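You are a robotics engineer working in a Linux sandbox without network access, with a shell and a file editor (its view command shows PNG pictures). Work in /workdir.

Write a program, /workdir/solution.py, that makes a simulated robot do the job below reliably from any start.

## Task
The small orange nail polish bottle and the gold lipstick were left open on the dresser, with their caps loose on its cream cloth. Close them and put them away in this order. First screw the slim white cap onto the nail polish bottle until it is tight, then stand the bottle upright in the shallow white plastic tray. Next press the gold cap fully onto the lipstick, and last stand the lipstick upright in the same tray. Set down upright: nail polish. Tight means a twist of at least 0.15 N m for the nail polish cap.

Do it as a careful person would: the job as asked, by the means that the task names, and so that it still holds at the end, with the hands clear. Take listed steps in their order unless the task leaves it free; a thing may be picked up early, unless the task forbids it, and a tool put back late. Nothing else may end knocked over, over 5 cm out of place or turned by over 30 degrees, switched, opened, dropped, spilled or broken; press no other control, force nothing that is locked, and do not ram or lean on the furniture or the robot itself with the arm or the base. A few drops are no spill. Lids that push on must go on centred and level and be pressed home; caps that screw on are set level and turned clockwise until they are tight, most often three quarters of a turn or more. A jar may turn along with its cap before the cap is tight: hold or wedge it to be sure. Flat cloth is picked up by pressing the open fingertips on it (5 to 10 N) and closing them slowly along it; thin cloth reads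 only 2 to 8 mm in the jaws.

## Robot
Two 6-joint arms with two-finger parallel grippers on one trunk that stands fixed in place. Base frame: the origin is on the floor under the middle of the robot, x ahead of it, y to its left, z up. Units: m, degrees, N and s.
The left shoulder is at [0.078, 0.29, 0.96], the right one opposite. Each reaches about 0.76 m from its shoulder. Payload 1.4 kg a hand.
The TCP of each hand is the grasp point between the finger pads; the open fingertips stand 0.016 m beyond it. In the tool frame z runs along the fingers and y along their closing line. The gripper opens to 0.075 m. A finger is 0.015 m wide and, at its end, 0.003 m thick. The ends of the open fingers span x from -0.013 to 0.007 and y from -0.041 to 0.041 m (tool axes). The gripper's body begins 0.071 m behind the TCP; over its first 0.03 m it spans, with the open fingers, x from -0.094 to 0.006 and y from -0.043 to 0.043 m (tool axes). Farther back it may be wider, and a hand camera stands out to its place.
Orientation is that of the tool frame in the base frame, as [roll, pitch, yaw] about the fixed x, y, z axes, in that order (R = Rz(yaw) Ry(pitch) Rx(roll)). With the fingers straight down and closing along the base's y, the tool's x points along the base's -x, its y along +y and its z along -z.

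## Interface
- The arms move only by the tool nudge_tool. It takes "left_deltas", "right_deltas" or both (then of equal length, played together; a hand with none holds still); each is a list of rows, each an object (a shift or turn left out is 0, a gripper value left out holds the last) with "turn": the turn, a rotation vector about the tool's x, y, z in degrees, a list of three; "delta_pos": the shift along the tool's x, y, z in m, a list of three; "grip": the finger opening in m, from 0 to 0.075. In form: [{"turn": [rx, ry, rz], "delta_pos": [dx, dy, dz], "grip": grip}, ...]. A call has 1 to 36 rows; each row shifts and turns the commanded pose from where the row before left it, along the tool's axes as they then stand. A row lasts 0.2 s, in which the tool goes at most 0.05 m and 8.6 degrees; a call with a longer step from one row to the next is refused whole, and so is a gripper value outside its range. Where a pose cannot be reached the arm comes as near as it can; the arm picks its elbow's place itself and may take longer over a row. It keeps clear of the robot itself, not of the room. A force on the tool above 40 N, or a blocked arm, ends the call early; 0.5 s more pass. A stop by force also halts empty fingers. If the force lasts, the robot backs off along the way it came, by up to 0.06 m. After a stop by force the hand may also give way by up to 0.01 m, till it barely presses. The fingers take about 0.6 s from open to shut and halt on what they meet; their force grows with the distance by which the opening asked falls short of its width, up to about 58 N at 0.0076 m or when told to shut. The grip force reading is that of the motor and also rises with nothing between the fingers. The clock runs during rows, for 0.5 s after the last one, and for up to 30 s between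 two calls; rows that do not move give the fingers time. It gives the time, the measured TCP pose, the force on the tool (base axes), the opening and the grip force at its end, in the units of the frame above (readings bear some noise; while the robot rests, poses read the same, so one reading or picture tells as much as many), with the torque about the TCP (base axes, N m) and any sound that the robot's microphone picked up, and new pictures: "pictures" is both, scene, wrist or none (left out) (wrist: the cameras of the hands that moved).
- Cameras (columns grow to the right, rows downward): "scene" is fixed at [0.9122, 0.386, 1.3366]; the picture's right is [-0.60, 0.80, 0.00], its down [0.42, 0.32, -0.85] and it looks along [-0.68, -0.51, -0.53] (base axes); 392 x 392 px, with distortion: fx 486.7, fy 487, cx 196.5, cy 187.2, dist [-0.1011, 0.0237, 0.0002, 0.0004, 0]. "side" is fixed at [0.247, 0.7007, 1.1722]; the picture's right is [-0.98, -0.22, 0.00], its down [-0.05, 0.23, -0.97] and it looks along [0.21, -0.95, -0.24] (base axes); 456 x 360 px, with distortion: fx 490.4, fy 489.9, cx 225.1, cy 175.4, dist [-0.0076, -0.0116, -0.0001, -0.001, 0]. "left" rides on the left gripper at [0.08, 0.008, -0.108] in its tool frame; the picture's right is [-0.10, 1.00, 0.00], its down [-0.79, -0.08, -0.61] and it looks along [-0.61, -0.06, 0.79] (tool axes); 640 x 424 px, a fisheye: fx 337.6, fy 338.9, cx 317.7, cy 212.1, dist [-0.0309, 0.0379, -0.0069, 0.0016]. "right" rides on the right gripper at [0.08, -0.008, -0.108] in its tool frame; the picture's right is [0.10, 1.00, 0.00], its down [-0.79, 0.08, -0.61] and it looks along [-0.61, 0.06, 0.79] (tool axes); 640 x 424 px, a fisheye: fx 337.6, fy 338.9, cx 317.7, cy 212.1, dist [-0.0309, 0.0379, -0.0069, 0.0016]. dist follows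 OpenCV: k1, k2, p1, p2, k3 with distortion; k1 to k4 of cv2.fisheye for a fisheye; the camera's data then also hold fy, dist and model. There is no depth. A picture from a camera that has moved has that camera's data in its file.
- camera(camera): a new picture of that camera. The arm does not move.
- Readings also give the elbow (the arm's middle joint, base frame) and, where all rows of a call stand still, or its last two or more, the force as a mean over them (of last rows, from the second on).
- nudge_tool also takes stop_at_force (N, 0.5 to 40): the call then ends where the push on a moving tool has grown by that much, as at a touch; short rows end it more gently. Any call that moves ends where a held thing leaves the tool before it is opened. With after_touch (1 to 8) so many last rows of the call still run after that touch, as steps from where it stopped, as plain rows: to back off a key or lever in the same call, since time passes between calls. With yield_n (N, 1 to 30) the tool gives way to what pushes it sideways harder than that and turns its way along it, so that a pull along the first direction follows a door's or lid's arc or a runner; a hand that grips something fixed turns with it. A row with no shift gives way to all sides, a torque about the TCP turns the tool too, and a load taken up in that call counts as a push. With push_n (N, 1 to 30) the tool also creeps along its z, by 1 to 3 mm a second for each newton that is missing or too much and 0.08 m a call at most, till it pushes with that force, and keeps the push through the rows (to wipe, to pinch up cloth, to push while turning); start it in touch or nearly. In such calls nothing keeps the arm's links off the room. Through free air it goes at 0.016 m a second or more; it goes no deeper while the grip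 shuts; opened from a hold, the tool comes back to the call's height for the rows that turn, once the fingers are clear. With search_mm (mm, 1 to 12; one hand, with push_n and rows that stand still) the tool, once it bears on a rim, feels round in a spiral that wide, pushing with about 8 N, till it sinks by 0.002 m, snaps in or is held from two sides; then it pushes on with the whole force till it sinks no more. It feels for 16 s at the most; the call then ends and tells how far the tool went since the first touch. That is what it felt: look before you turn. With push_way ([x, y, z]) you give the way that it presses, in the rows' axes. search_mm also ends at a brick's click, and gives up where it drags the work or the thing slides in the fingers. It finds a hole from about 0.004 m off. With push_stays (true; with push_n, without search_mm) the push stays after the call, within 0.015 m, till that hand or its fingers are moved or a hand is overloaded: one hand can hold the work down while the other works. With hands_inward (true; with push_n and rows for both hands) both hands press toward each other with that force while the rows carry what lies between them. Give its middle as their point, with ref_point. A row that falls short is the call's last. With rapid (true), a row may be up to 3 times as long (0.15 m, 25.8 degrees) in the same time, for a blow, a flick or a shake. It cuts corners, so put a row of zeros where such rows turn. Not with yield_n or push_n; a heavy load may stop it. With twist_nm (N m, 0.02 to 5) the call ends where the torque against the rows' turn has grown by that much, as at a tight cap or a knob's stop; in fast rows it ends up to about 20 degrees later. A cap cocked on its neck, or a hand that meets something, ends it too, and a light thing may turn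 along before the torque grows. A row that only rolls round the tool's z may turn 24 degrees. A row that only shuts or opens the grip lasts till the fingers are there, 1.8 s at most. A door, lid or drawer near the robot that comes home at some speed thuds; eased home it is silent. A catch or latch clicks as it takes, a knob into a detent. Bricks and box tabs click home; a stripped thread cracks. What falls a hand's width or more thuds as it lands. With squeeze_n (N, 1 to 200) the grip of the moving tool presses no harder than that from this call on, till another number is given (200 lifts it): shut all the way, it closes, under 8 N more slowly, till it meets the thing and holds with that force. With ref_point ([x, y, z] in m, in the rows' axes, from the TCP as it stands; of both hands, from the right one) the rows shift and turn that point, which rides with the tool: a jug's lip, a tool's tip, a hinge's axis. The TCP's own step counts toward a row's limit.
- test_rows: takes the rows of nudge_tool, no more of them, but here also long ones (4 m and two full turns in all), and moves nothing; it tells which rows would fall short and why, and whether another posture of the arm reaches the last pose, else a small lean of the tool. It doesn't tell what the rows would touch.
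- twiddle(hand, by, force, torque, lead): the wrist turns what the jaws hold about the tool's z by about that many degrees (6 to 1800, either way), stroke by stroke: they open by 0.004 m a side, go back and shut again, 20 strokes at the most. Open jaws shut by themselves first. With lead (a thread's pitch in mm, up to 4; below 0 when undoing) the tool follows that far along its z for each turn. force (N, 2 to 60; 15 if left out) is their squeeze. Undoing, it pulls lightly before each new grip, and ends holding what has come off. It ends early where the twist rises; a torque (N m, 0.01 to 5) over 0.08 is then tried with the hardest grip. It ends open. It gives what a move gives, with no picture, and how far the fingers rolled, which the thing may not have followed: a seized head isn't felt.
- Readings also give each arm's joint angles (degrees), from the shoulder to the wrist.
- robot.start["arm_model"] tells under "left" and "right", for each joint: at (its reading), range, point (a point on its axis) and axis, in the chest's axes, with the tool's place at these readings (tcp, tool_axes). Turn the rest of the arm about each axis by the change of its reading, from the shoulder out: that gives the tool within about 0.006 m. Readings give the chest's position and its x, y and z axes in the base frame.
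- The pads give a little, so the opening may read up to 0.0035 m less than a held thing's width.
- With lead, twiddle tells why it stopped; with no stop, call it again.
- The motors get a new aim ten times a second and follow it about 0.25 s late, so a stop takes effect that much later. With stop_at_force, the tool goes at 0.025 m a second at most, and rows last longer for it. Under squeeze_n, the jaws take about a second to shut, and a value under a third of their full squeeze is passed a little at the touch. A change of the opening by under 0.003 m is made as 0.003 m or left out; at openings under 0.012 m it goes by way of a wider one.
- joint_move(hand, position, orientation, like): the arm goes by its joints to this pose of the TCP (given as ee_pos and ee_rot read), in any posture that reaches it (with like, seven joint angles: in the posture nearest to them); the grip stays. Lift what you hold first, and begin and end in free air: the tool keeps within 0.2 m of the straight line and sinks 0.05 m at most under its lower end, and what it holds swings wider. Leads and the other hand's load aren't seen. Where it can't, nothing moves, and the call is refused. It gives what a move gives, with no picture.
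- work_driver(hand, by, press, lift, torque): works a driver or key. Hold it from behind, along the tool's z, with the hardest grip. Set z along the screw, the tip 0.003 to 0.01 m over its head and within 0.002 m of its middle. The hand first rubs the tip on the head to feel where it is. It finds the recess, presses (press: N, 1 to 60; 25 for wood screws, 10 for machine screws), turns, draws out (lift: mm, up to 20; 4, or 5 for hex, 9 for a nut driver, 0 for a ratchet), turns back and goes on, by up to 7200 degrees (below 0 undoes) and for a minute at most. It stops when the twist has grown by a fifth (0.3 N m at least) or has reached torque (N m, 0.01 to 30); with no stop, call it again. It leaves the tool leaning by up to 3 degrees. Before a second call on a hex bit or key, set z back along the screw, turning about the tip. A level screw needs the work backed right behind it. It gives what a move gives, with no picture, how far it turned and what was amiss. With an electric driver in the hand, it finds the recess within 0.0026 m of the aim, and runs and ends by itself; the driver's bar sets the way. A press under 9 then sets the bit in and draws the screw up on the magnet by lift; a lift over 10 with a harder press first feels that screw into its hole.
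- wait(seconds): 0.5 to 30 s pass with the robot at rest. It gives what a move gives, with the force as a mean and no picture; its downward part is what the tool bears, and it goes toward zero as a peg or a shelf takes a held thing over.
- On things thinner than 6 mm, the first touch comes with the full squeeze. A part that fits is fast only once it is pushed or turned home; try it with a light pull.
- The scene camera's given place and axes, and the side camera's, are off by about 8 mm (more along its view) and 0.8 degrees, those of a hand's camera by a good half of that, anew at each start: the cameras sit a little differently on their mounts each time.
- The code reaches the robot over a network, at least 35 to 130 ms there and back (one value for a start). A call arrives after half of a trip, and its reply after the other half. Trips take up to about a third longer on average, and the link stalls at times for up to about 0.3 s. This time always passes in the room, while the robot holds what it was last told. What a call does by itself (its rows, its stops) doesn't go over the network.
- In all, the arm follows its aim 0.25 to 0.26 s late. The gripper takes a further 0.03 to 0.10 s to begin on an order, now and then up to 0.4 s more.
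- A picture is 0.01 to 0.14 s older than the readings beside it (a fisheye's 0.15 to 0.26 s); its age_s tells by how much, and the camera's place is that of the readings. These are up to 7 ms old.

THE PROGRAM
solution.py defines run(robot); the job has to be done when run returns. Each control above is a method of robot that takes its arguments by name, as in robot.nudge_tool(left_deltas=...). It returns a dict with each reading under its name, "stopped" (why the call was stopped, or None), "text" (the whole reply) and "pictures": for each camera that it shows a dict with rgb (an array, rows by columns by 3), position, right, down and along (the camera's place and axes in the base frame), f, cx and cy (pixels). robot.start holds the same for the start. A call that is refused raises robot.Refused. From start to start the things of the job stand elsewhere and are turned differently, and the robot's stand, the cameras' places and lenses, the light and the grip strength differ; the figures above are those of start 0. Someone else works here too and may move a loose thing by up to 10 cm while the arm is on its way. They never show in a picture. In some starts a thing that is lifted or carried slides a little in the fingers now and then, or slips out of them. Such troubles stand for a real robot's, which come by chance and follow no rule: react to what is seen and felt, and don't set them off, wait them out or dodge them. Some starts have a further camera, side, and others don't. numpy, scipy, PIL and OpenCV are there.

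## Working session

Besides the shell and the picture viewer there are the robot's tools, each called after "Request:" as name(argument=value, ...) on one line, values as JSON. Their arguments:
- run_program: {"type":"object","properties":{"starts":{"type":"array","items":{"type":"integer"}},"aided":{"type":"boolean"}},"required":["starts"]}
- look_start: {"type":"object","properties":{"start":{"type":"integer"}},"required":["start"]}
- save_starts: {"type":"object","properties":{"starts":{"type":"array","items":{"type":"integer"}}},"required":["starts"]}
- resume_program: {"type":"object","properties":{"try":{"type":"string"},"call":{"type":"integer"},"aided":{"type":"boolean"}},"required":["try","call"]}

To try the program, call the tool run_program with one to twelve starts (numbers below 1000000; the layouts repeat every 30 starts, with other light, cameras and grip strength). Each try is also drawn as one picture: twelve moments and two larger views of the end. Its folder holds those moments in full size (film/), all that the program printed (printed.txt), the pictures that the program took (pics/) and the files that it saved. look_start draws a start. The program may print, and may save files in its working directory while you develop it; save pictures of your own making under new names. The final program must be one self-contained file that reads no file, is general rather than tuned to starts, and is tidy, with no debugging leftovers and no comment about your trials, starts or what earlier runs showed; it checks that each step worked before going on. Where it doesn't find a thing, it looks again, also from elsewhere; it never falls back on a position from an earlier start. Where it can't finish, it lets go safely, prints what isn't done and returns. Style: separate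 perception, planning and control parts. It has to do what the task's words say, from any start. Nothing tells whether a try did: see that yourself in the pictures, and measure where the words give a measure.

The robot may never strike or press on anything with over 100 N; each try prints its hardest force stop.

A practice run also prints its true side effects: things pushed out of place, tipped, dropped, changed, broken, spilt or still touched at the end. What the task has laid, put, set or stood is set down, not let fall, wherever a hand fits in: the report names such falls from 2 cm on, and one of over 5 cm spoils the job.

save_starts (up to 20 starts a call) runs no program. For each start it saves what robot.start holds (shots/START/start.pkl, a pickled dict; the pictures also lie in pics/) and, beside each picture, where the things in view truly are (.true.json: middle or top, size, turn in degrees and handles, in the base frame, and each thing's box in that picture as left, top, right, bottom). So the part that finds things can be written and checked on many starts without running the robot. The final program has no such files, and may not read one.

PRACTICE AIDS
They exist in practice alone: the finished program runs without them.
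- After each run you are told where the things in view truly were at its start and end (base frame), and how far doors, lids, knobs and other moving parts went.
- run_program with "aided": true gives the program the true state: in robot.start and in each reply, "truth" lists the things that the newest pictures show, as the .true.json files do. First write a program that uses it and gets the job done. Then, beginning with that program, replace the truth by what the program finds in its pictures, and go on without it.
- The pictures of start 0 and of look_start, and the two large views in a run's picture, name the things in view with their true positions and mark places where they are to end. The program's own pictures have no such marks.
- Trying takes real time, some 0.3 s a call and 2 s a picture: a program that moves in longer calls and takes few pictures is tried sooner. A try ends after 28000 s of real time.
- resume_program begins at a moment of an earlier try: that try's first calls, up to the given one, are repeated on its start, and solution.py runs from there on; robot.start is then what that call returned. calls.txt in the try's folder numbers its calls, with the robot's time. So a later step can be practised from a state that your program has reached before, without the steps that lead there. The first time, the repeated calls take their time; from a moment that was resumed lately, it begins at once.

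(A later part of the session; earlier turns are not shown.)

```bash
cd /workdir && cat src/0_geometry.py; cat dev.py; cat hh.py; cat hg.py; cat fs.py; cat lg.py
```

```text
"""Close the nail polish and the lipstick, and stand both in the tray.

Lengths are in metres and angles in radians, unless a name or a comment says
otherwise. A pose is a 4 x 4 matrix in the robot's base frame.
"""
from contextlib import suppress
from itertools import product

import cv2
import numpy as np
from scipy.spatial import KDTree
from scipy.spatial.transform import Rotation

MM = 1e-3
DEG = np.pi / 180
UP = np.array([0.0, 0.0, 1.0])
LEFT, RIGHT = "left", "right"
OTHER = {LEFT: RIGHT, RIGHT: LEFT}
BOTTLE, WHITE_CAP = "nail polish bottle", "white cap"
LIPSTICK, GOLD_CAP = "lipstick", "gold cap"
BASES = {WHITE_CAP: BOTTLE, GOLD_CAP: LIPSTICK}
TABLE, FRONT, TRAY = "dresser top", "dresser's front edge", "tray"


class Trouble(Exception):
    """A step did not work out; the message says what."""


# =============================================================================
# Geometry
# =============================================================================

def unit(v):
    return v / (np.linalg.norm(v, axis=-1, keepdims=True) + 1e-12)


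def rotation(vector):
    angle = np.sqrt(np.dot(vector, vector)) + 1e-15
    x, y, z = np.asarray(vector) / angle
    k = np.array([[0, -z, y], [z, 0, -x], [-y, x, 0]])
    return np.eye(3) + np.sin(angle) * k + (1 - np.cos(angle)) * k @ k


def rotation_vector(matrix):
    return Rotation.from_matrix(matrix).as_rotvec()


def exact_axes(x, y, z):
    """The rotation matrix nearest to three rounded axes."""
    return Rotation.from_matrix(np.array([x, y, z]).T).as_matrix()


def pose(position=(0, 0, 0), axes=None):
    out = np.eye(4)
    out[:3, 3] = position
    if axes is not None:
        out[:3, :3] = axes
    return out


def offset(six):
    """The pose of a shift and a rotation vector."""
    return pose(six[:3], rotation(six[3:]))


def inverse(p):
    return pose(-p[:3, :3].T @ p[:3, 3], p[:3, :3].T)


def place(p, points):
    return np.asarray(points) @ p[:3, :3].T + p[:3, 3]


def shifted(p, shift):
    return pose(p[:3, 3] + shift, p[:3, :3])


def turned(p, vector, pivot):
    """The pose after a turn by a rotation vector about a point."""
    turn = rotation(vector)
    return pose(pivot + turn @ (p[:3, 3] - pivot), turn @ p[:3, :3])


def turn_between(a, b):
    """The rotation vector that takes direction a to direction b."""
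    normal = np.cross(a, b)
    return unit(normal) * np.arctan2(np.linalg.norm(normal), np.dot(a, b))


def difference(a, b):
    """Shift and rotation vector (base axes) that take pose a to pose b."""
    return np.r_[b[:3, 3] - a[:3, 3], rotation_vector(b[:3, :3] @ a[:3, :3].T)]


def between(a, b, share):
    gap = difference(a, b) * share
    return pose(a[:3, 3] + gap[:3], rotation(gap[3:]) @ a[:3, :3])


def line(a, b, step, angle_step):
    """Poses on the straight way from a (left out) to b."""
    gap = difference(a, b)
    count = int(max(np.linalg.norm(gap[:3]) / step, np.linalg.norm(gap[3:]) / angle_step)) + 1
    return [between(a, b, (k + 1) / count) for k in range(count)]


def heading(azimuth):
    return np.array([np.cos(azimuth), np.sin(azimuth), 0.0])


def azimuth_of(v):
    return np.arctan2(v[1], v[0])


def hand_axes(azimuth, pitch):
    """Tool axes with the fingers raised from straight down by pitch, toward azimuth."""
    return rotation(UP * azimuth) @ rotation([0, -pitch, 0]) @ np.diag([-1.0, 1.0, -1.0])


def is_upright(thing):
    return thing[2, 2] > np.cos(15 * DEG)


def axes_along(direction):
    """Axes whose z is the given direction."""
    return rotation(turn_between(UP, unit(direction)))


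class Arm:
    """Kinematics of one arm, from the model that the robot reports."""

    JOINTS = [0, 1, 3, 4, 5, 6]

    def __init__(self, start, side):
        model = start["arm_model"][side]
        chest = pose(start["chest position"], exact_axes(*start["chest axes"]))
        self.home = np.array(model["at"])[self.JOINTS] * DEG
        self.limits = np.array(model["range"])[self.JOINTS] * DEG
        self.points = place(chest, np.array(model["point"])[self.JOINTS])
        self.axes = unit(np.array(model["axis"])[self.JOINTS] @ chest[:3, :3].T)
        self.tool = chest @ pose(model["tcp"], exact_axes(*model["tool_axes"]))
        self.base = self.points[0]

    def chain(self, q):
        """The tool's pose, and each joint's point and axis."""
        turn, shift, points, axes = np.eye(3), np.zeros(3), [], []
        for point, axis, angle in zip(self.points, self.axes, q - self.home):
            points.append(turn @ point + shift)
            axes.append(turn @ axis)
            step = rotation(axes[-1] * angle)
            turn, shift = step @ turn, step @ (shift - points[-1]) + points[-1]
        return pose(shift, turn) @ self.tool, np.array(points), np.array(axes)

    def forward(self, q):
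        return self.chain(q)[0]

    def jacobian(self, q):
        tool, points, axes = self.chain(q)
        return np.r_[np.cross(axes, tool[:3, 3] - points).T, axes.T]

    def within_limits(self, q, margin):
        return np.clip(q, self.limits[:, 0] + margin, self.limits[:, 1] - margin)

    def solve(self, goal, q, margin=0.0, offsets=0.0):
        """Joint readings for a tool pose, and by how much they miss it; the joints are off their readings by offsets."""
        weight = np.array([1, 1, 1, 0.2, 0.2, 0.2])
        for _ in range(40):
            error = difference(self.forward(q + offsets), goal) * weight
            if np.linalg.norm(error) < 0.01 * MM:
                break
            jac = self.jacobian(q + offsets) * weight[:, None]
            step = jac.T @ np.linalg.solve(jac @ jac.T + 3e-5 * np.eye(6), error)
            step *= min(1, 20 * DEG / np.abs(step).max())
            q = self.within_limits(q + step, margin)
        return q, np.linalg.norm(error)




# ---------------------------------------------------------------- dev harness
import pickle, os, time, traceback, copy, sys
np.set_printoptions(precision=2, suppress=True, linewidth=200)
TN = {BOTTLE: 'nail polish', WHITE_CAP: 'nail polish cap', LIPSTICK: 'lipstick', GOLD_CAP: 'lipstick cap'}
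SN = {BOTTLE: 'B', WHITE_CAP: 'W', LIPSTICK: 'L', GOLD_CAP: 'G'}
def log(*a):
    with open('trace.txt', 'a') as f: print(f'[{R.n}]', *a, file=f)
class Logged:
    def __init__(s, robot):
        s.r = robot; s.start = robot.start; s.Refused = robot.Refused; s.log = []; s.truth = {}; s.n = 0; s.note(None, {}, robot.start)
    def note(s, name, kw, o):
        for t in o.get('truth') or []: s.truth[t['name'] + ('_top' if 'top' in t else '')] = dict(t, n=s.n)
        e = dict(o); e['pictures'] = {k: {a: b for a, b in p.items() if a != 'rgb'} for k, p in (o.get('pictures') or {}).items()}
        s.log.append((s.n, name, kw, e))
        if s.n and (o.get('heard') or o.get('stopped')): log('!!', o.get('heard'), o.get('stopped'))
    def __getattr__(s, name):
        if name.startswith('__') or name == 'r': raise AttributeError(name)
        f = getattr(s.r, name)
        def g(**kw):
            s.n += 1; o = f(**kw); s.note(name, kw, o); return o
        return g
    def __getstate__(s): return {k: v for k, v in s.__dict__.items() if k not in ('r', 'Refused', 'start')}
    def __setstate__(s, d): s.__dict__.update(d)
    def save(s): pickle.dump(s.log, open('log.pkl', 'wb'))
class _P(pickle.Pickler):
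    def persistent_id(s, o):
        if isinstance(o, type) and globals().get(o.__name__) is o and o.__module__ == __name__: return o.__name__
class _U(pickle.Unpickler):
    def persistent_load(s, n): return globals()[n]
def checkpoint(job):
    v, job.eyes.views = job.eyes.views, []
    _P(open(f'ck_{R.n}.pkl', 'wb'), 2).dump((R, job)); job.eyes.views = v
def P(p): return '(%.0f %.0f %.0f az%.0f p%.0f)' % (*(p[:3, 3] * 1e3), hand_azimuth(p) / DEG, np.degrees(np.arccos(-p[2, 2])))
def tell(h, tag='', goal=None):
    o = h.reply; s = h.side
    e = '' if goal is None else 'err %s' % (difference(goal, h.pose)[:3] * 1e3).round(1)
    log(f"{s[0]} {tag} t{o['t']} {P(h.pose)} {e} F{o[s+'_ft_force']} w{o[s+'_width']}")
def wrap(cls, name, after=None, before=None):
    f = getattr(cls, name, None) if isinstance(cls, type) else cls.get(name)
    if f is None: return
    def g(*a, **k):
        if before: before(*a, **k)
        r = f(*a, **k)
        try:
            if after: after(r, *a, **k)
        except Exception as e: log('hook', name, repr(e))
        return r
    g.__name__ = name
    setattr(cls, name, g) if isinstance(cls, type) else cls.__setitem__(name, g)
def _things(m, T, view, names):
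    Q = T.poses(); out = []
    for n in names:
        t = R.truth.get(TN[n]); c = place(Q[n], UP * SOLIDS[n].height / 2)
        out.append(SN[n] + ('(-)' if n not in m else '(%.2f) %s/%.0f' % (m[n], ' '.join('%.0f' % x for x in c * 1e3), np.degrees(np.arccos(min(1, Q[n][2, 2])))) + ('' if t is None or t['n'] != R.n else ' d%s/%s' % (','.join('%.0f' % x for x in (c - t['centre']) * 1e3), t['tilt']))))
    log('   see', view.side[0], '; '.join(out))
wrap(Tracker, 'follow', _things)
wrap(Tracker, 'view', before=lambda T, side, p: R.log[-1][3].__setitem__('tracker', {k: copy.deepcopy(v) for k, v in T.__dict__.items() if k != 'arms'}))
wrap(Hand, 'settle', lambda r, h, g, *a, **k: tell(h, 'settle', g))
wrap(Hand, 'grip', lambda r, h, *a, **k: tell(h, 'grip'))
wrap(Hand, 'press', lambda r, h, *a, **k: log('press', r, 'Fz', [e[3]['left_ft_force'][2] for e in R.log[-4:]]))
wrap(Hand, 'sink', lambda r, h, g, fall, lift_first=True: lift_first or tell(h, 'sink', g))
wrap(Skills, 'go', lambda r, j, h, g: tell(h, 'go', g))
wrap(Room, 'best', lambda r, room, o, purpose, *a: log('   plan', room.side[0], purpose, P(r), 'crowd %.2f' % room.crowding(r), np.array(list(room.gaps(r))).round(1)))
def _route(r, room, goal):
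    ps = [room.poses[room.side]] + r
    g = np.array([list(room.gaps(between(a, b, s))) for a, b in zip(ps, ps[1:]) for s in np.linspace(0.1, 0.9, 7)])
    if g.size and g.min() < 0.6: log('   route', len(r), g.min(axis=0).round(1), [SN.get(n, n[:4]) for n in room.frames])
wrap(Room, 'route', _route)
wrap(globals(), 'search', lambda r, v, name, *a: log('   search', SN[name], len(v), '%.2f' % r[1], None if r[0] is None else (place(r[0], UP * SOLIDS[name].height / 2) * 1e3).round(), None if r[0] is None else 'az%.0f tilt%.0f' % (azimuth_of(r[0][:3, 2]) / DEG, np.arccos(min(1, r[0][2, 2])) / DEG), 'true', [R.truth.get(TN[name], {}).get(k) for k in ('centre', 'tilt', 'n')]))
def _tray(r, v, *a):
    t = R.truth.get('pod tray'); log('   tray', len(v), '%.2f' % r[1], None if r[0] is None else (r[0][:3, 3] * 1e3).round(), t and (t['centre'], t['n']))
wrap(globals(), 'find_tray', _tray)
wrap(globals(), 'find_hem', lambda r, v, *a: log('   hem %.2f' % r[1], azimuth_of(r[0][:3, 0]) / DEG))
_gap = lambda f: (rotation(-UP * f.azimuth) @ f.gap * 1e3).round(2)
wrap(Fitting, 'rehearse', lambda r, f, gap, *a: log('rehearsed', SN[f.cap], (rotation(-UP * f.azimuth) @ gap * 1e3).round(1), _gap(f), 'trim', (f.trim * 1e3).round(1)))
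wrap(Fitting, 'lower', lambda r, f, h: log('lowered', SN[f.cap], _gap(f)))
wrap(Fitting, 'look', lambda r, f: log('   gap', _gap(f))  or r and log('   bare'))
wrap(Job, 'twist', lambda r, j, n: log('twist', n, '%.2f %.2f' % (r, -j.tracker[BOTTLE][:3, 2] @ j.right.reply['left_torque']), j.right.opening))
_cg = Tracker.check_grip
def _check_grip(T, view, name):
    c = T.covariance.trace(); _cg(T, view, name)
    if T.covariance.trace() > c * 1.00001: log('   SLID?', SN[name], view.side)
Tracker.check_grip = _check_grip
def _step(name):
    def f(j, *a, **k):
        log('==', name, 'cpu %.0f' % time.process_time()); checkpoint(j); R.save()
        if name == 'get_clear' and STOP_AT_TROUBLE: R.camera(camera=LEFT); R.camera(camera=RIGHT); raise SystemError('stop at trouble')
    return f
for _n in ('survey', 'cap_bottle', 'screw', 'stow_bottle', 'cap_lipstick', 'press', 'stow_lipstick', 'get_clear', 'stand_up'): wrap(Job, _n, before=_step(_n))
STOP_AT_TROUBLE = False
RESUME = None
def run(robot):
    global R
    if RESUME:
        R, job = _U(open('/workdir/runs/' + RESUME, 'rb')).load(); R.r = robot; R.Refused = robot.Refused; R.start = robot.start
    else:
        R = Logged(robot); job = Job(R)
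    try: job.run()
    except SystemError: pass
    except Exception: print(traceback.format_exc()[-500:])
    R.save(); print('calls', R.n, 'cpu %.0f' % time.process_time())
from lg import *
from ov import tracker_at
import re
def dense(c):
    s=np.linspace(0,1,25)[:,None,None,None]; return (c[:,None]*s+c*(1-s)).reshape(-1,3)
for r in sorted(glob.glob('runs/029_*')+glob.glob('runs/031_*')) if len(sys.argv)<2 else sorted(glob.glob('runs/'+sys.argv[1]+'*')):
    tr=open(r+'/trace.txt').read(); L=load(os.path.basename(r),False); by={l[0]:l for l in L}
    i=tr.find('plan r take the white cap')
    if i<0: continue
    ms=list(re.finditer(r'\[(\d+)\] r settle.*err \[(.*?)\] F\[(.*?)\]',tr[i:]))[1:2]
    for m in ms:
        n=int(m.group(1)); k=max(k for k in by if k<=n+1 and 'tracker' in by[k][3]); T=tracker_at(L,by[k][3]); T.read(by[n][3]); Q=T.poses()
        A=[dense(c) for c in hand_corners(Q[RIGHT],T.openings[RIGHT])]; B=[dense(c) for c in hand_corners(Q[LEFT],T.openings[LEFT])]
        D=[]
        for ia,a in enumerate(A):
            for ib,b in enumerate(B):
                d,j=KDTree(b).query(a); D.append((d.min(),ia,ib,place(inverse(Q[RIGHT]),a[d.argmin()]),place(inverse(Q[LEFT]),b[j[d.argmin()]])))
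        D.sort(key=lambda x:x[0])
        print(r[5:],'rel %.0f'%((hand_azimuth(Q[RIGHT])-hand_azimuth(Q[LEFT]))/DEG),'lp %.0f'%np.degrees(np.arccos(-Q[LEFT][2,2])),'dz %.0f'%(1e3*(Q[RIGHT][2,3]-Q[LEFT][2,3])),'ez',m.group(2).split()[-1],'Fz',m.group(3).split()[-1],' | '.join('%.0f %d%d %s %s'%(d*1e3,a,b,(p*1e3).round().astype(int),(q*1e3).round().astype(int)) for d,a,b,p,q in D[:1]+[x for x in D if x[1]==2 and x[2]==2]))
from lg import *
from scipy.spatial.distance import cdist
rows=[]; HB={}
def hb(w):
    k=round(w,2)
    if k not in HB: HB[k]=hand_balls(k)
    return HB[k]
for r in sorted(glob.glob('runs/029_*')+glob.glob('runs/031_*')):
    L=load(os.path.basename(r),False); st=L[0][3]; arms={h:Arm(st,h) for h in(LEFT,RIGHT)}; best=[]; tr=[]
    for n,name,kw,o in L[1:]:
        if name!='nudge_tool': continue
        (a,ra),(b,rb)=[placed_balls(read_pose(o,h),hb(o[h+'_width']),arms[h].base) for h in(LEFT,RIGHT)]
        g1=(cdist(a[ra>0],b)-ra[ra>0][:,None]-rb); g2=(cdist(b[rb>0],a)-rb[rb>0][:,None]-ra); g=min(g1.min(),g2.min())
        who=('l%d'%g1.min(1).argmin() if g1.min()<g2.min() else 'r%d'%g2.min(1).argmin())
        t=(outside(*(a-arms[LEFT].base-TRUNK_EDGE).T[::2])-ra)
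        msg=[l[l.find('(row'):] for l in o['text'].split('\n') if 'out of reach' in l]
        if msg: print(r[5:],n,'gap %.0f %s trunk %.0f b%d'%(g*1e3,who,t.min()*1e3,t.argmin()),msg,(arms[LEFT].chain(np.array(o['left_joint angles'])[Arm.JOINTS]*DEG)[1][2:]*1e3).round().astype(int).tolist())
        best.append((round(g*1e3),n,who)); tr.append((round(t.min()*1e3),n,int(t.argmin())))
    print('  ',r[5:],sorted(best)[:2],sorted(tr)[:1])
print(arms[LEFT].base)
# replay searches: fs.py RUN NAME calls...
from lg import *
from ov import tracker_at,SN
import time
def setup(run,calls,name):
    L=load(run); by={l[0]:l for l in L}
    class Rb:
        def camera(s,camera): return s.o
    rb=Rb(); E=Eyes(rb,None); E.missed=dict.fromkeys(SOLIDS,0); E.lost={name}
    for n in calls:
        o=rb.o=by[n][3]; E.tracker=tracker_at(L,o); E.look(list(o['pictures'])[0])
    tr={t['name']:t for n in calls for t in by[n][3].get('truth',[]) if 'centre' in t}
    return E,tr
if __name__=='__main__':
    name=SN[sys.argv[2]]; E,tr=setup(sys.argv[1],list(map(int,sys.argv[3:])),name); T=E.tracker
    print('table',T.table_height,'tray',T[TRAY][:3,3],tr['pod tray']['centre'],{k:(T.middle(k)-tr[TN[k]]['centre'])*1e3 for k in SOLIDS if TN[k] in tr})
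    views=E.last_views(3); c=np.array(tr[TN[name]]['centre']); 
    riders=[(cap,inverse(T[name])@T[cap]) for cap in T.load(name)]; known=[(TRAY,T[TRAY])]
    for dz in (0,0.004,0.008):
        g=grid(pose([*c[:2],T.table_height+dz+SOLIDS[name].height/2]),0.03,0.003)
        sc=[rough_match(v,name,SOLIDS[name],g,UP) for v in views]
        print(dz,[(round(float(s.max()),2),(g.reshape(-1,3)[s.argmax()]*1e3).round()) for s in sc])
        m=g.reshape(-1,3)[sum(sc).argmax()]; w=pose(m-UP*SOLIDS[name].height/2)
        print('  fine',[np.round(fine_match(v,[(name,w)]+[(r,w@s) for r,s in riders],known),2) for v in views])
import pickle,glob,sys,cv2,os
exec(''.join(open(f).read() for f in sorted(glob.glob('/workdir/src/[0-9]_*.py'))))
np.set_printoptions(precision=2,suppress=True,linewidth=220)
TN={BOTTLE:'nail polish',WHITE_CAP:'nail polish cap',LIPSTICK:'lipstick',GOLD_CAP:'lipstick cap'}
def load(run,pics=True):
    run=sorted(glob.glob(f'/workdir/runs/{run}*'),key=len)[0]
    L=pickle.load(open(run+'/log.pkl','rb'))
    if pics:
        import json
        files=sorted(glob.glob(run+'/pics/*.png'))
        meta={f:json.load(open(f[:-4]+'.json')) for f in files}
        used=set()
        for n,name,kw,o in L:
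            for c,p in o['pictures'].items():
                for f in files:
                    if f not in used and f.endswith(c+'.png') and np.allclose(meta[f]['position'],p['position'],atol=1e-5):
                        used.add(f); p['file']=f; p['rgb']=cv2.imread(f)[...,::-1].copy(); break
    return L
def joint_log(L,side):
    st=L[0][3]; arm=Arm(st,side); aim=read_pose(st,side); out=[]
    rq=lambda o: arm.solve(read_pose(o,side),np.array(o[side+'_joint angles'])[Arm.JOINTS]*DEG)[0]
    q=rq(st); qa=q
    for n,name,kw,o in L[1:]:
        if name=='nudge_tool' and side+'_deltas' in kw:
            qs=[qa]
            for r in kw[side+'_deltas']:
                aim=aim@offset(np.r_[r.get('delta_pos',[0,0,0]),np.array(r.get('turn',[0,0,0]))*DEG]); qs.append(arm.solve(aim,qs[-1])[0])
            q2=rq(o); F=np.r_[o[side+'_ft_force'],o[side+'_torque']]
            out.append(dict(n=n,q0=q,q=q2,aims=np.array(qs),tau=arm.jacobian(q2).T@F,F=F,t=o['t'],p=read_pose(o,side),aim=aim)); q=q2; qa=qs[-1]
    return out
def overlay(T,view,names=None,crop=None,scale=3,size=110,fingers=True):
    side=view.side; P=T.aim(view); im=np.clip(view.rgb,0,255).astype(np.uint8)
    names=names or T.solids
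    c=np.mean([view.project(place(P[n],UP*SOLIDS[n].height/2)) for n in names],0) if crop is None else np.array(crop)
    x0,y0=(c-np.array([size,min(size,424)])/2).astype(int)
    M=np.array([[scale,0,-x0*scale],[0,scale,-y0*scale]],float)
    im=cv2.warpAffine(im,M,(int(size*scale),int(min(size,424)*scale)),flags=cv2.INTER_CUBIC)
    O=[(T.outline(view,n,P)[0],(0,255,0)) for n in T.solids]
    if fingers: O.append((finger_outline(view,P[side],T.openings[side]),(0,255,255)))
    for o,col in O:
        for p in o.pixels: cv2.circle(im,tuple(np.round((p-[x0,y0])*scale).astype(int).tolist()),0,col,-1)
    extra=[]
    if TRAY in P: c4=np.array([[1,1],[1,-1],[-1,-1],[-1,1],[1,1]])*Tray.HALF; extra+=[place(P[TRAY],[*(a+(b-a)*t),Tray.HEIGHT]) for a,b in zip(c4,c4[1:]) for t in np.linspace(0,1,20)]
    if FRONT in P: extra+=[place(P[FRONT],[0,t,0]) for t in np.linspace(-.3,.3,80)]
    for p in extra: cv2.circle(im,tuple(np.round((view.project(p)-[x0,y0])*scale).astype(int).tolist()),1,(255,0,255),-1)
    return np.ascontiguousarray(im[::-1,::-1])
```

```bash
cd /workdir && cat src/1_images.py
```

```text
# =============================================================================
# Perception: shapes, pictures and outlines
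# =============================================================================

class Solid:
    """A thing that is round about its z axis; profile rows are (radius, height) in mm."""

    def __init__(self, paint, profile):
        self.paint = paint
        self.profile = np.array([(0, 0)] + profile + [(0, profile[-1][1])]) * MM
        self.radius, self.height = self.profile.max(axis=0)

    def radius_at(self, z):
        heights = self.profile[:, 1] + 1e-9 * np.arange(len(self.profile))
        return np.interp(z, heights, self.profile[:, 0], 0, 0)

    def corners(self, grown=0.0):
        return np.array([heading(angle) * (r + grown) + UP * z
                         for r, z in self.profile[1:-1] for angle in np.arange(12) * 30 * DEG])

    def hides(self, points, eye, beyond=0.0):
        """Which points are behind or in the solid (own frame), seen from eye."""
        rays = unit(points - eye)
        nearest = rays @ (UP * self.height / 2 - eye)
        depths = nearest[:, None] + np.arange(-36, 37) * MM
        probes = eye + rays[:, None] * depths[..., None]
        inside = np.hypot(probes[..., 0], probes[..., 1]) < self.radius_at(probes[..., 2])
        return (inside & (depths < np.linalg.norm(points - eye, axis=1)[:, None] + beyond)).any(axis=1)

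    def outline(self, eye, step):
        """Points of the silhouette seen from eye and their outward normals (own frame)."""
        distance, rows = np.hypot(eye[0], eye[1]), []
        sides = np.diff(self.profile, axis=0)
        normals = unit(sides[:, ::-1] * [1, -1])
        for i, (corner, side, normal) in enumerate(zip(self.profile, sides, normals)):
            graze = (corner[0] * normal[0] - normal[1] * (eye[2] - corner[1])) / (distance * normal[0] + 1e-12)
            if abs(graze) < 1:
                count = int(np.linalg.norm(side) / step + 0.5)
                rows += [(*(corner + side * (k + 0.5) / count), sign * np.arccos(graze), *unit(side), 0, *normal)
                         for k in range(count) for sign in (1, -1)]
            if i and sides[i - 1, 0] * side[1] > sides[i - 1, 1] * side[0]:
                angles = np.arange(-np.pi, np.pi, step / corner[0])
                to_eye = np.c_[distance * np.cos(angles), np.full(len(angles), eye[2])] - corner
                rim = (to_eye @ normal > 0) != (to_eye @ normals[i - 1] > 0)
                rows += [(*corner, angle, 0, 0, 1, *(normal + normals[i - 1])) for angle in angles[rim]]
        r, z, angle, run_r, run_z, run_round, out_r, out_z = np.array(rows).T[..., None]
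        angle = angle + azimuth_of(eye)
        radial = np.c_[np.cos(angle), np.sin(angle), 0 * angle]
        points = r * radial + z * UP
        normal = unit(np.cross(run_r * radial + run_z * UP + run_round * np.cross(UP, radial), eye - points))
        normal *= np.sign((normal * (out_r * radial + out_z * UP)).sum(axis=1, keepdims=True))
        free = ~self.hides(points + 0.3 * MM * normal, eye, beyond=1.0)
        return points[free], normal[free]


class Tray:
    """The tray: thin walls round a floor. Its frame is at its foot, with x along its length."""

    HALF, HEIGHT, FLOOR = np.array([0.084, 0.054]), 0.035, 0.004

    @classmethod
    def beyond_wall(cls, points):
        return (np.abs(points[..., :2]) - cls.HALF).max(axis=-1)

    @classmethod
    def hides(cls, points, eye):
        """Which points are behind a wall (own frame), seen from eye."""
        climb = (cls.HEIGHT + 3 * MM - points[:, 2]) / np.maximum(eye[2] - points[:, 2], MM)
        shares = np.clip(climb, 0, 1)[:, None] * np.linspace(0, 1, 12)
        inside = cls.beyond_wall(points[:, None] + shares[..., None] * (eye - points)[:, None]) < 0
        return inside.any(axis=1) & ~inside.all(axis=1)


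SOLIDS = {
    BOTTLE: Solid("orange", [(13.3, 0), (14.7, 2.7), (13.6, 29.9), (5.7, 36.3), (5.7, 43.5)]),
    LIPSTICK: Solid("gold", [(8.2, 0), (8.9, 0.8), (8.9, 24.8), (7.4, 25.8), (7.4, 48.6), (5.9, 49.4),
                             (5.9, 57.7), (2.2, 65.8)]),
    GOLD_CAP: Solid("gold", [(9.6, 0), (9.6, 44.8), (8.9, 45.5)]),
    WHITE_CAP: Solid("white", [(8.1, 0), (6.0, 32.6), (5.3, 33.3)]),
}
CAPPED_LIPSTICK = Solid("gold", [(8.9, 0), (8.9, 25.8), (9.6, 26.3), (9.6, 71.8)])

# A finger's edge in the tool frame, y outward from its pad: down the pad's far side, then up its back.
FINGER_EDGE = np.array([(-40.1, 0, -35), (-21.5, 0, -6), (-13.2, 0, 6), (-3.6, 0, 15.7), (7.5, 0, 15.3),
                        (7.5, 2.5, 13.6), (7.3, 7.3, -12), (7.7, 22.2, -49)]) * MM
FINGER_ROOT = np.array([(7.7, 22, -64), (7.7, 0, -64), (-60, 0, -64)]) * MM
GRIPPER_BODY = np.array([(x, y, z) for x in (-94, 6) for y in (-43, 43) for z in (-101, -71)]) * MM


def sample(image, pixels):
    """The image's values at an array of (column, row) places."""
    flat = pixels.reshape(-1, 2).astype(np.float32)
    padded = np.resize(flat, (len(flat) // 1024 + 1, 1024, 2))
    values = cv2.remap(image, padded, None, cv2.INTER_LINEAR, borderMode=cv2.BORDER_CONSTANT)
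    return values.reshape((-1,) + image.shape[2:])[:len(flat)].reshape(pixels.shape[:-1] + image.shape[2:])


def ramp(x, low, high):
    return np.clip((x - low) / (high - low), 0, 1)


class View:
    """A picture of a hand's fisheye camera."""

    def __init__(self, picture, side, tint=None):
        self.side, self.joints = side, None
        self.rgb = cv2.GaussianBlur(picture["rgb"].astype(np.float32), (0, 0), 0.5)
        self.pose = pose(picture["position"], exact_axes(picture["right"], picture["down"], picture["along"]))
        self.focal = np.array([picture["f"], picture["fy"]])
        self.centre = np.array([picture["cx"], picture["cy"]])
        self.distortion = np.r_[np.array(picture["dist"])[::-1], 1]
        self.hidden = np.zeros(self.rgb.shape[:2], np.float32)
        self.tint = self.cloth_tint() if tint is None else tint
        self.paints, self.grain = self.paint_maps(), self.grain_map()

    @property
    def eye(self):
        return self.pose[:3, 3]

    def project(self, points):
        local = (points - self.eye) @ self.pose[:3, :3]
        aside = np.hypot(local[..., 0], local[..., 1]) + 1e-12
        angle = np.minimum(np.arctan2(aside, local[..., 2]), 1.6)
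        scale = angle * np.polyval(self.distortion, angle ** 2) / aside
        return local[..., :2] * scale[..., None] * self.focal + self.centre

    def shows(self, pixels, margin=4):
        """Which pixels lie in the picture and beside the hands."""
        size = np.array(self.rgb.shape[1::-1])
        return ((pixels > margin) & (pixels < size - 1 - margin)).all(axis=-1) & (sample(self.hidden, pixels) < 0.5)

    def cover(self, bodies):
        """A mask of the pixels that some convex bodies, each given by its corners, take up."""
        mask = np.zeros(self.rgb.shape[:2], np.float32)
        for corners in bodies:
            if (unit(corners - self.eye) @ self.pose[:3, 2]).min() > 0.1:
                hull = cv2.convexHull(np.round(self.project(corners)).astype(np.int32))
                cv2.fillConvexPoly(mask, hull, 1)
        return mask

    def cloth_tint(self):
        """The colour of the bright, pale part of the picture, which is mostly cloth."""
        pixels = self.rgb[::3, ::3].reshape(-1, 3)
        pixels = pixels[(pixels.min(axis=1) > 0.6 * pixels.max(axis=1)) & (pixels.max(axis=1) < 250)]
        bright = pixels[pixels.sum(axis=1) > np.percentile(pixels.sum(axis=1), 70)]
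        return np.median(bright / bright[:, :1], axis=0)

    def paint_maps(self):
        """For each paint, how well each pixel matches it, from 0 to 1."""
        balanced = cv2.GaussianBlur(self.rgb, (0, 0), 0.7) / (255 * self.tint).astype(np.float32)
        hue, saturation, value = cv2.split(cv2.cvtColor(balanced, cv2.COLOR_RGB2HSV))
        hue = (hue + 120) % 360 - 120
        value = value / np.percentile(value, 92)
        vivid = ramp(saturation, 0.2, 0.45) * ramp(value, 0.15, 0.35)
        smooth = cv2.GaussianBlur(balanced, (0, 0), 1.0)
        blueness = np.log((smooth[..., 2] + 0.02) / (smooth[..., 0] + 0.02))
        pale = ramp(value, 0.28, 0.42) * ramp(saturation, 0.34, 0.24)
        return {"orange": vivid * ramp(np.abs(hue - 21), 13, 7),
                "gold": vivid * ramp(np.abs(hue - 44), 16, 10),
                "pink": vivid * ramp(np.abs(hue + 14), 24, 14),
                "lit": ramp(value, 0.18, 0.32),
                "pale": pale,
                "white": pale * ramp(blueness, -0.25, 0.25)}

    def fade_backdrop(self, backdrop):
        """Count nothing as white that an earlier view from the same place shows too."""
        change = cv2.GaussianBlur(np.log((self.rgb + 15) / (backdrop.rgb + 15)), (0, 0), 0.8)
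        change = np.linalg.norm(change - np.median(change, axis=(0, 1)), axis=2)
        for paint in ("white", "pale"):
            self.paints[paint] *= ramp(change, 0.06, 0.2)

    def grain_map(self):
        """For each pixel, the direction in which the colour changes, as cosine and sine of twice its angle."""
        logs = np.log(cv2.GaussianBlur(self.rgb, (0, 0), 0.8) + 15)
        layers = np.dstack([logs.mean(axis=2), 3 * cv2.GaussianBlur(logs[..., 2] - logs[..., 0], (0, 0), 0.7)])
        x, y = cv2.Sobel(layers, -1, 1, 0), cv2.Sobel(layers, -1, 0, 1)
        moments = np.dstack([(x * x - y * y).sum(axis=2), (2 * x * y).sum(axis=2), (x * x + y * y).sum(axis=2)])
        moments = cv2.GaussianBlur(moments, (0, 0), 1.1)
        return moments[..., :2] / (moments[..., 2:] + 0.003)


class Outline:
    """Points of an edge in space with their pixels and the pixel directions across it."""

    def __init__(self, view, points, normals):
        self.view, self.points, self.pixels = view, points, view.project(points)
        slopes = np.stack([view.project(points + 1e-5 * e) - self.pixels for e in np.eye(3)], axis=-1) / 1e-5
        along = np.einsum("nij,nj->ni", slopes, np.cross(normals, points - view.eye))
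        self.across = unit(along[:, ::-1] * [1, -1])
        self.across *= np.sign(np.einsum("ni,nij,nj->n", self.across, slopes, normals))[:, None]
        self.gain = np.einsum("ni,nij->nj", self.across, slopes)

    def rows(self):
        """How far each point moves across the edge (pixels) under a twist about the base's origin."""
        return np.c_[self.gain, np.cross(self.points, self.gain)]

    def beside(self, image, distance, shifts=np.zeros(2)):
        return sample(image, self.pixels + distance * self.across + shifts[..., None, :])

    def edges(self, reach, shading, faint):
        """Distance across to the strongest near edge, and how clear it is (0 to 1).

        shading is the weight of a step in brightness beside one in colour; a
        step of the size faint counts half.
        """
        steps = np.arange(-reach - 2, reach + 2.01, 0.25)
        probes = self.pixels[:, None] + steps[:, None] * self.across[:, None]
        along = (self.across[:, ::-1] * [1, -1])[:, None]
        colours = sum(sample(self.view.rgb, probes + k * along) for k in (-1, 0, 1)) / 3
        change, colour = colours[:, 8:] - colours[:, :-8], unit(colours[:, 8:] + colours[:, :-8])
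        size = np.sqrt(np.maximum((change ** 2).sum(-1) - (1 - shading ** 2) * (change * colour).sum(-1) ** 2, 0))
        steps, before, here, after = steps[5:-5], size[:, :-2], size[:, 1:-1], size[:, 2:]
        peaks = (here >= after) & (here > before) & (np.abs(steps) <= reach)
        merit = peaks * here * np.exp(-(steps / reach) ** 2)
        best = np.arange(len(merit)), merit.argmax(axis=1)
        bend = before[best] - 2 * here[best] + after[best] - 1e-6
        distance = steps[best[1]] + 0.25 * np.clip(0.5 * (before[best] - after[best]) / bend, -1, 1)
        return distance, peaks[best] * here[best] ** 2 / (here[best] ** 2 + faint ** 2)


def paint_image(view, name):
    paint = view.paints[SOLIDS[name].paint]
    return np.maximum(paint, view.paints["pink"]) if name == LIPSTICK else paint


def solid_outline(view, name, where, others=(), step=1.2 * MM):
    """The outline of a thing at a pose, less what the other (name, pose) pairs and the fingers hide."""
    points, normals = SOLIDS[name].outline(place(inverse(where), view.eye), step)
    points, normals = place(where, points), normals @ where[:3, :3].T
    free = view.shows(view.project(points))
    for other, there in others:
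        back = inverse(there)
        free &= ~SOLIDS.get(other, Tray).hides(place(back, points + 0.3 * MM * normals), place(back, view.eye))
    return Outline(view, points[free], normals[free]), free.mean()


def paint_step(name, inside, outside):
    """How clearly the paint ends between two samples; white is only a shade bluer than the cloth."""
    return np.clip((inside - outside) * (14 if SOLIDS[name].paint == "white" else 1), -1, 1)


def outline_match(outline, name, shifts):
    """How well the picture shows a thing's outline, on all sides, at each of the pixel shifts; about 1 at best.

    The paint counts, and the direction of the edges; what lies in deep shadow counts little.
    """
    view, paint, white = outline.view, paint_image(outline.view, name), SOLIDS[name].paint == "white"
    inside, outside = outline.beside(paint, -2, shifts), outline.beside(paint, 2, shifts)
    lit_inside, lit_outside = (outline.beside(view.paints["lit"], side, shifts) for side in (-2, 2))
    step = outline.beside(view.rgb, -1.5, shifts), outline.beside(view.rgb, 1.5, shifts)
    contrast = np.linalg.norm(step[0] - step[1], axis=-1) / (step[0].sum(axis=-1) + step[1].sum(axis=-1) + 60)
    painted = 0.6 * paint_step(name, inside, outside) + 0.4 * ramp(inside, 0.1, 0.45) * ramp(contrast, 0.005, 0.03)
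    body = np.maximum(outline.beside(view.paints["pale"], -2, shifts) if white else inside, 1 - lit_inside)
    x, y = outline.across.T
    aligned = (outline.beside(view.grain, 0, shifts) * np.c_[x * x - y * y, 2 * x * y]).sum(axis=-1)
    match = (0.4 * painted + 0.35 * aligned * (1 + np.sqrt(body))) * (1.25 if white else 1)
    weights = 0.2 + np.maximum(lit_inside, lit_outside)
    weights /= weights.sum(axis=-1, keepdims=True)
    mean = (weights * match).sum(axis=-1)
    return mean - np.linalg.norm((weights * (match - mean[..., None])) @ outline.across, axis=-1)


def best_shift(outline, name, doubt):
    """The pixel shift at which a thing's outline fits best, given the shift's covariance, and how well."""
    reach = min(3.5 * np.sqrt(np.linalg.eigvalsh(doubt)[-1]), 90)
    shift = np.zeros(2)
    for span, step in ((reach, 2 if reach > 8 else 1), (1.5, 0.5)):
        ticks = np.arange(-(span // step), span // step + 1) * step
        shifts = shift + np.stack(np.meshgrid(ticks, ticks), axis=-1).reshape(-1, 2)
        surprise = (shifts @ np.linalg.inv(doubt) * shifts).sum(axis=1)
        shifts, surprise = shifts[surprise < 16], surprise[surprise < 16]
        match = outline_match(outline, name, shifts)
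        best = np.argmax(match * (1 - 0.015 * surprise))
        shift = shifts[best]
    return shift, match[best]


def finger_outline(view, tool, opening):
    points, runs = [], []
    for sign in (1, -1):
        edge = place(tool, (FINGER_EDGE + [0, opening / 2, 0]) * [1, sign, 1])
        pad_in_view = sign * place(inverse(tool), view.eye)[1] < opening / 2 - 12 * MM
        for a, b in list(zip(edge, edge[1:]))[0 if pad_in_view else 4:]:
            count = int(np.linalg.norm(b - a) / (1.5 * MM))
            points += [a + (b - a) * (k + 0.5) / count for k in range(count)]
            runs += [b - a] * count
    return Outline(view, np.array(points), unit(np.cross(runs, np.array(points) - view.eye)))


def hand_corners(tool, opening):
    """The corners of each finger and of the gripper's body."""
    finger = np.r_[FINGER_EDGE, FINGER_ROOT] + [0, opening / 2, 0]
    return [place(tool, corners) for corners in (finger, finger * [1, -1, 1], GRIPPER_BODY)]


def finger_mask(view, tool, opening):
    """The pixels that a hand's fingers take up in its own camera."""
    mask = np.zeros(view.rgb.shape[:2], np.float32)
    for corners in hand_corners(tool, opening + 1.4 * MM)[:2]:
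        cv2.fillPoly(mask, [np.round(view.project(corners)).astype(np.int32)], 1)
    return mask


def finger_shift(view, tool, opening):
    """The shift of the camera (tool axes) at which the fingers' edges fit the picture best."""
    outline = finger_outline(view, tool, opening)
    ticks = np.arange(-15, 16) * MM
    shifts = np.stack(np.meshgrid(ticks, ticks, ticks[::2]), axis=-1).reshape(-1, 3) @ view.pose[:3, :3].T
    image = cv2.GaussianBlur(np.log(view.rgb + 25), (0, 0), 1.3)
    pixels, across = view.project(outline.points[::3] - shifts[:, None]), 2 * outline.across[::3]
    contrast = np.linalg.norm(sample(image, pixels + across) - sample(image, pixels - across), axis=-1)
    return shifts[np.minimum(contrast, 0.4).mean(axis=1).argmax()] @ tool[:3, :3]
```

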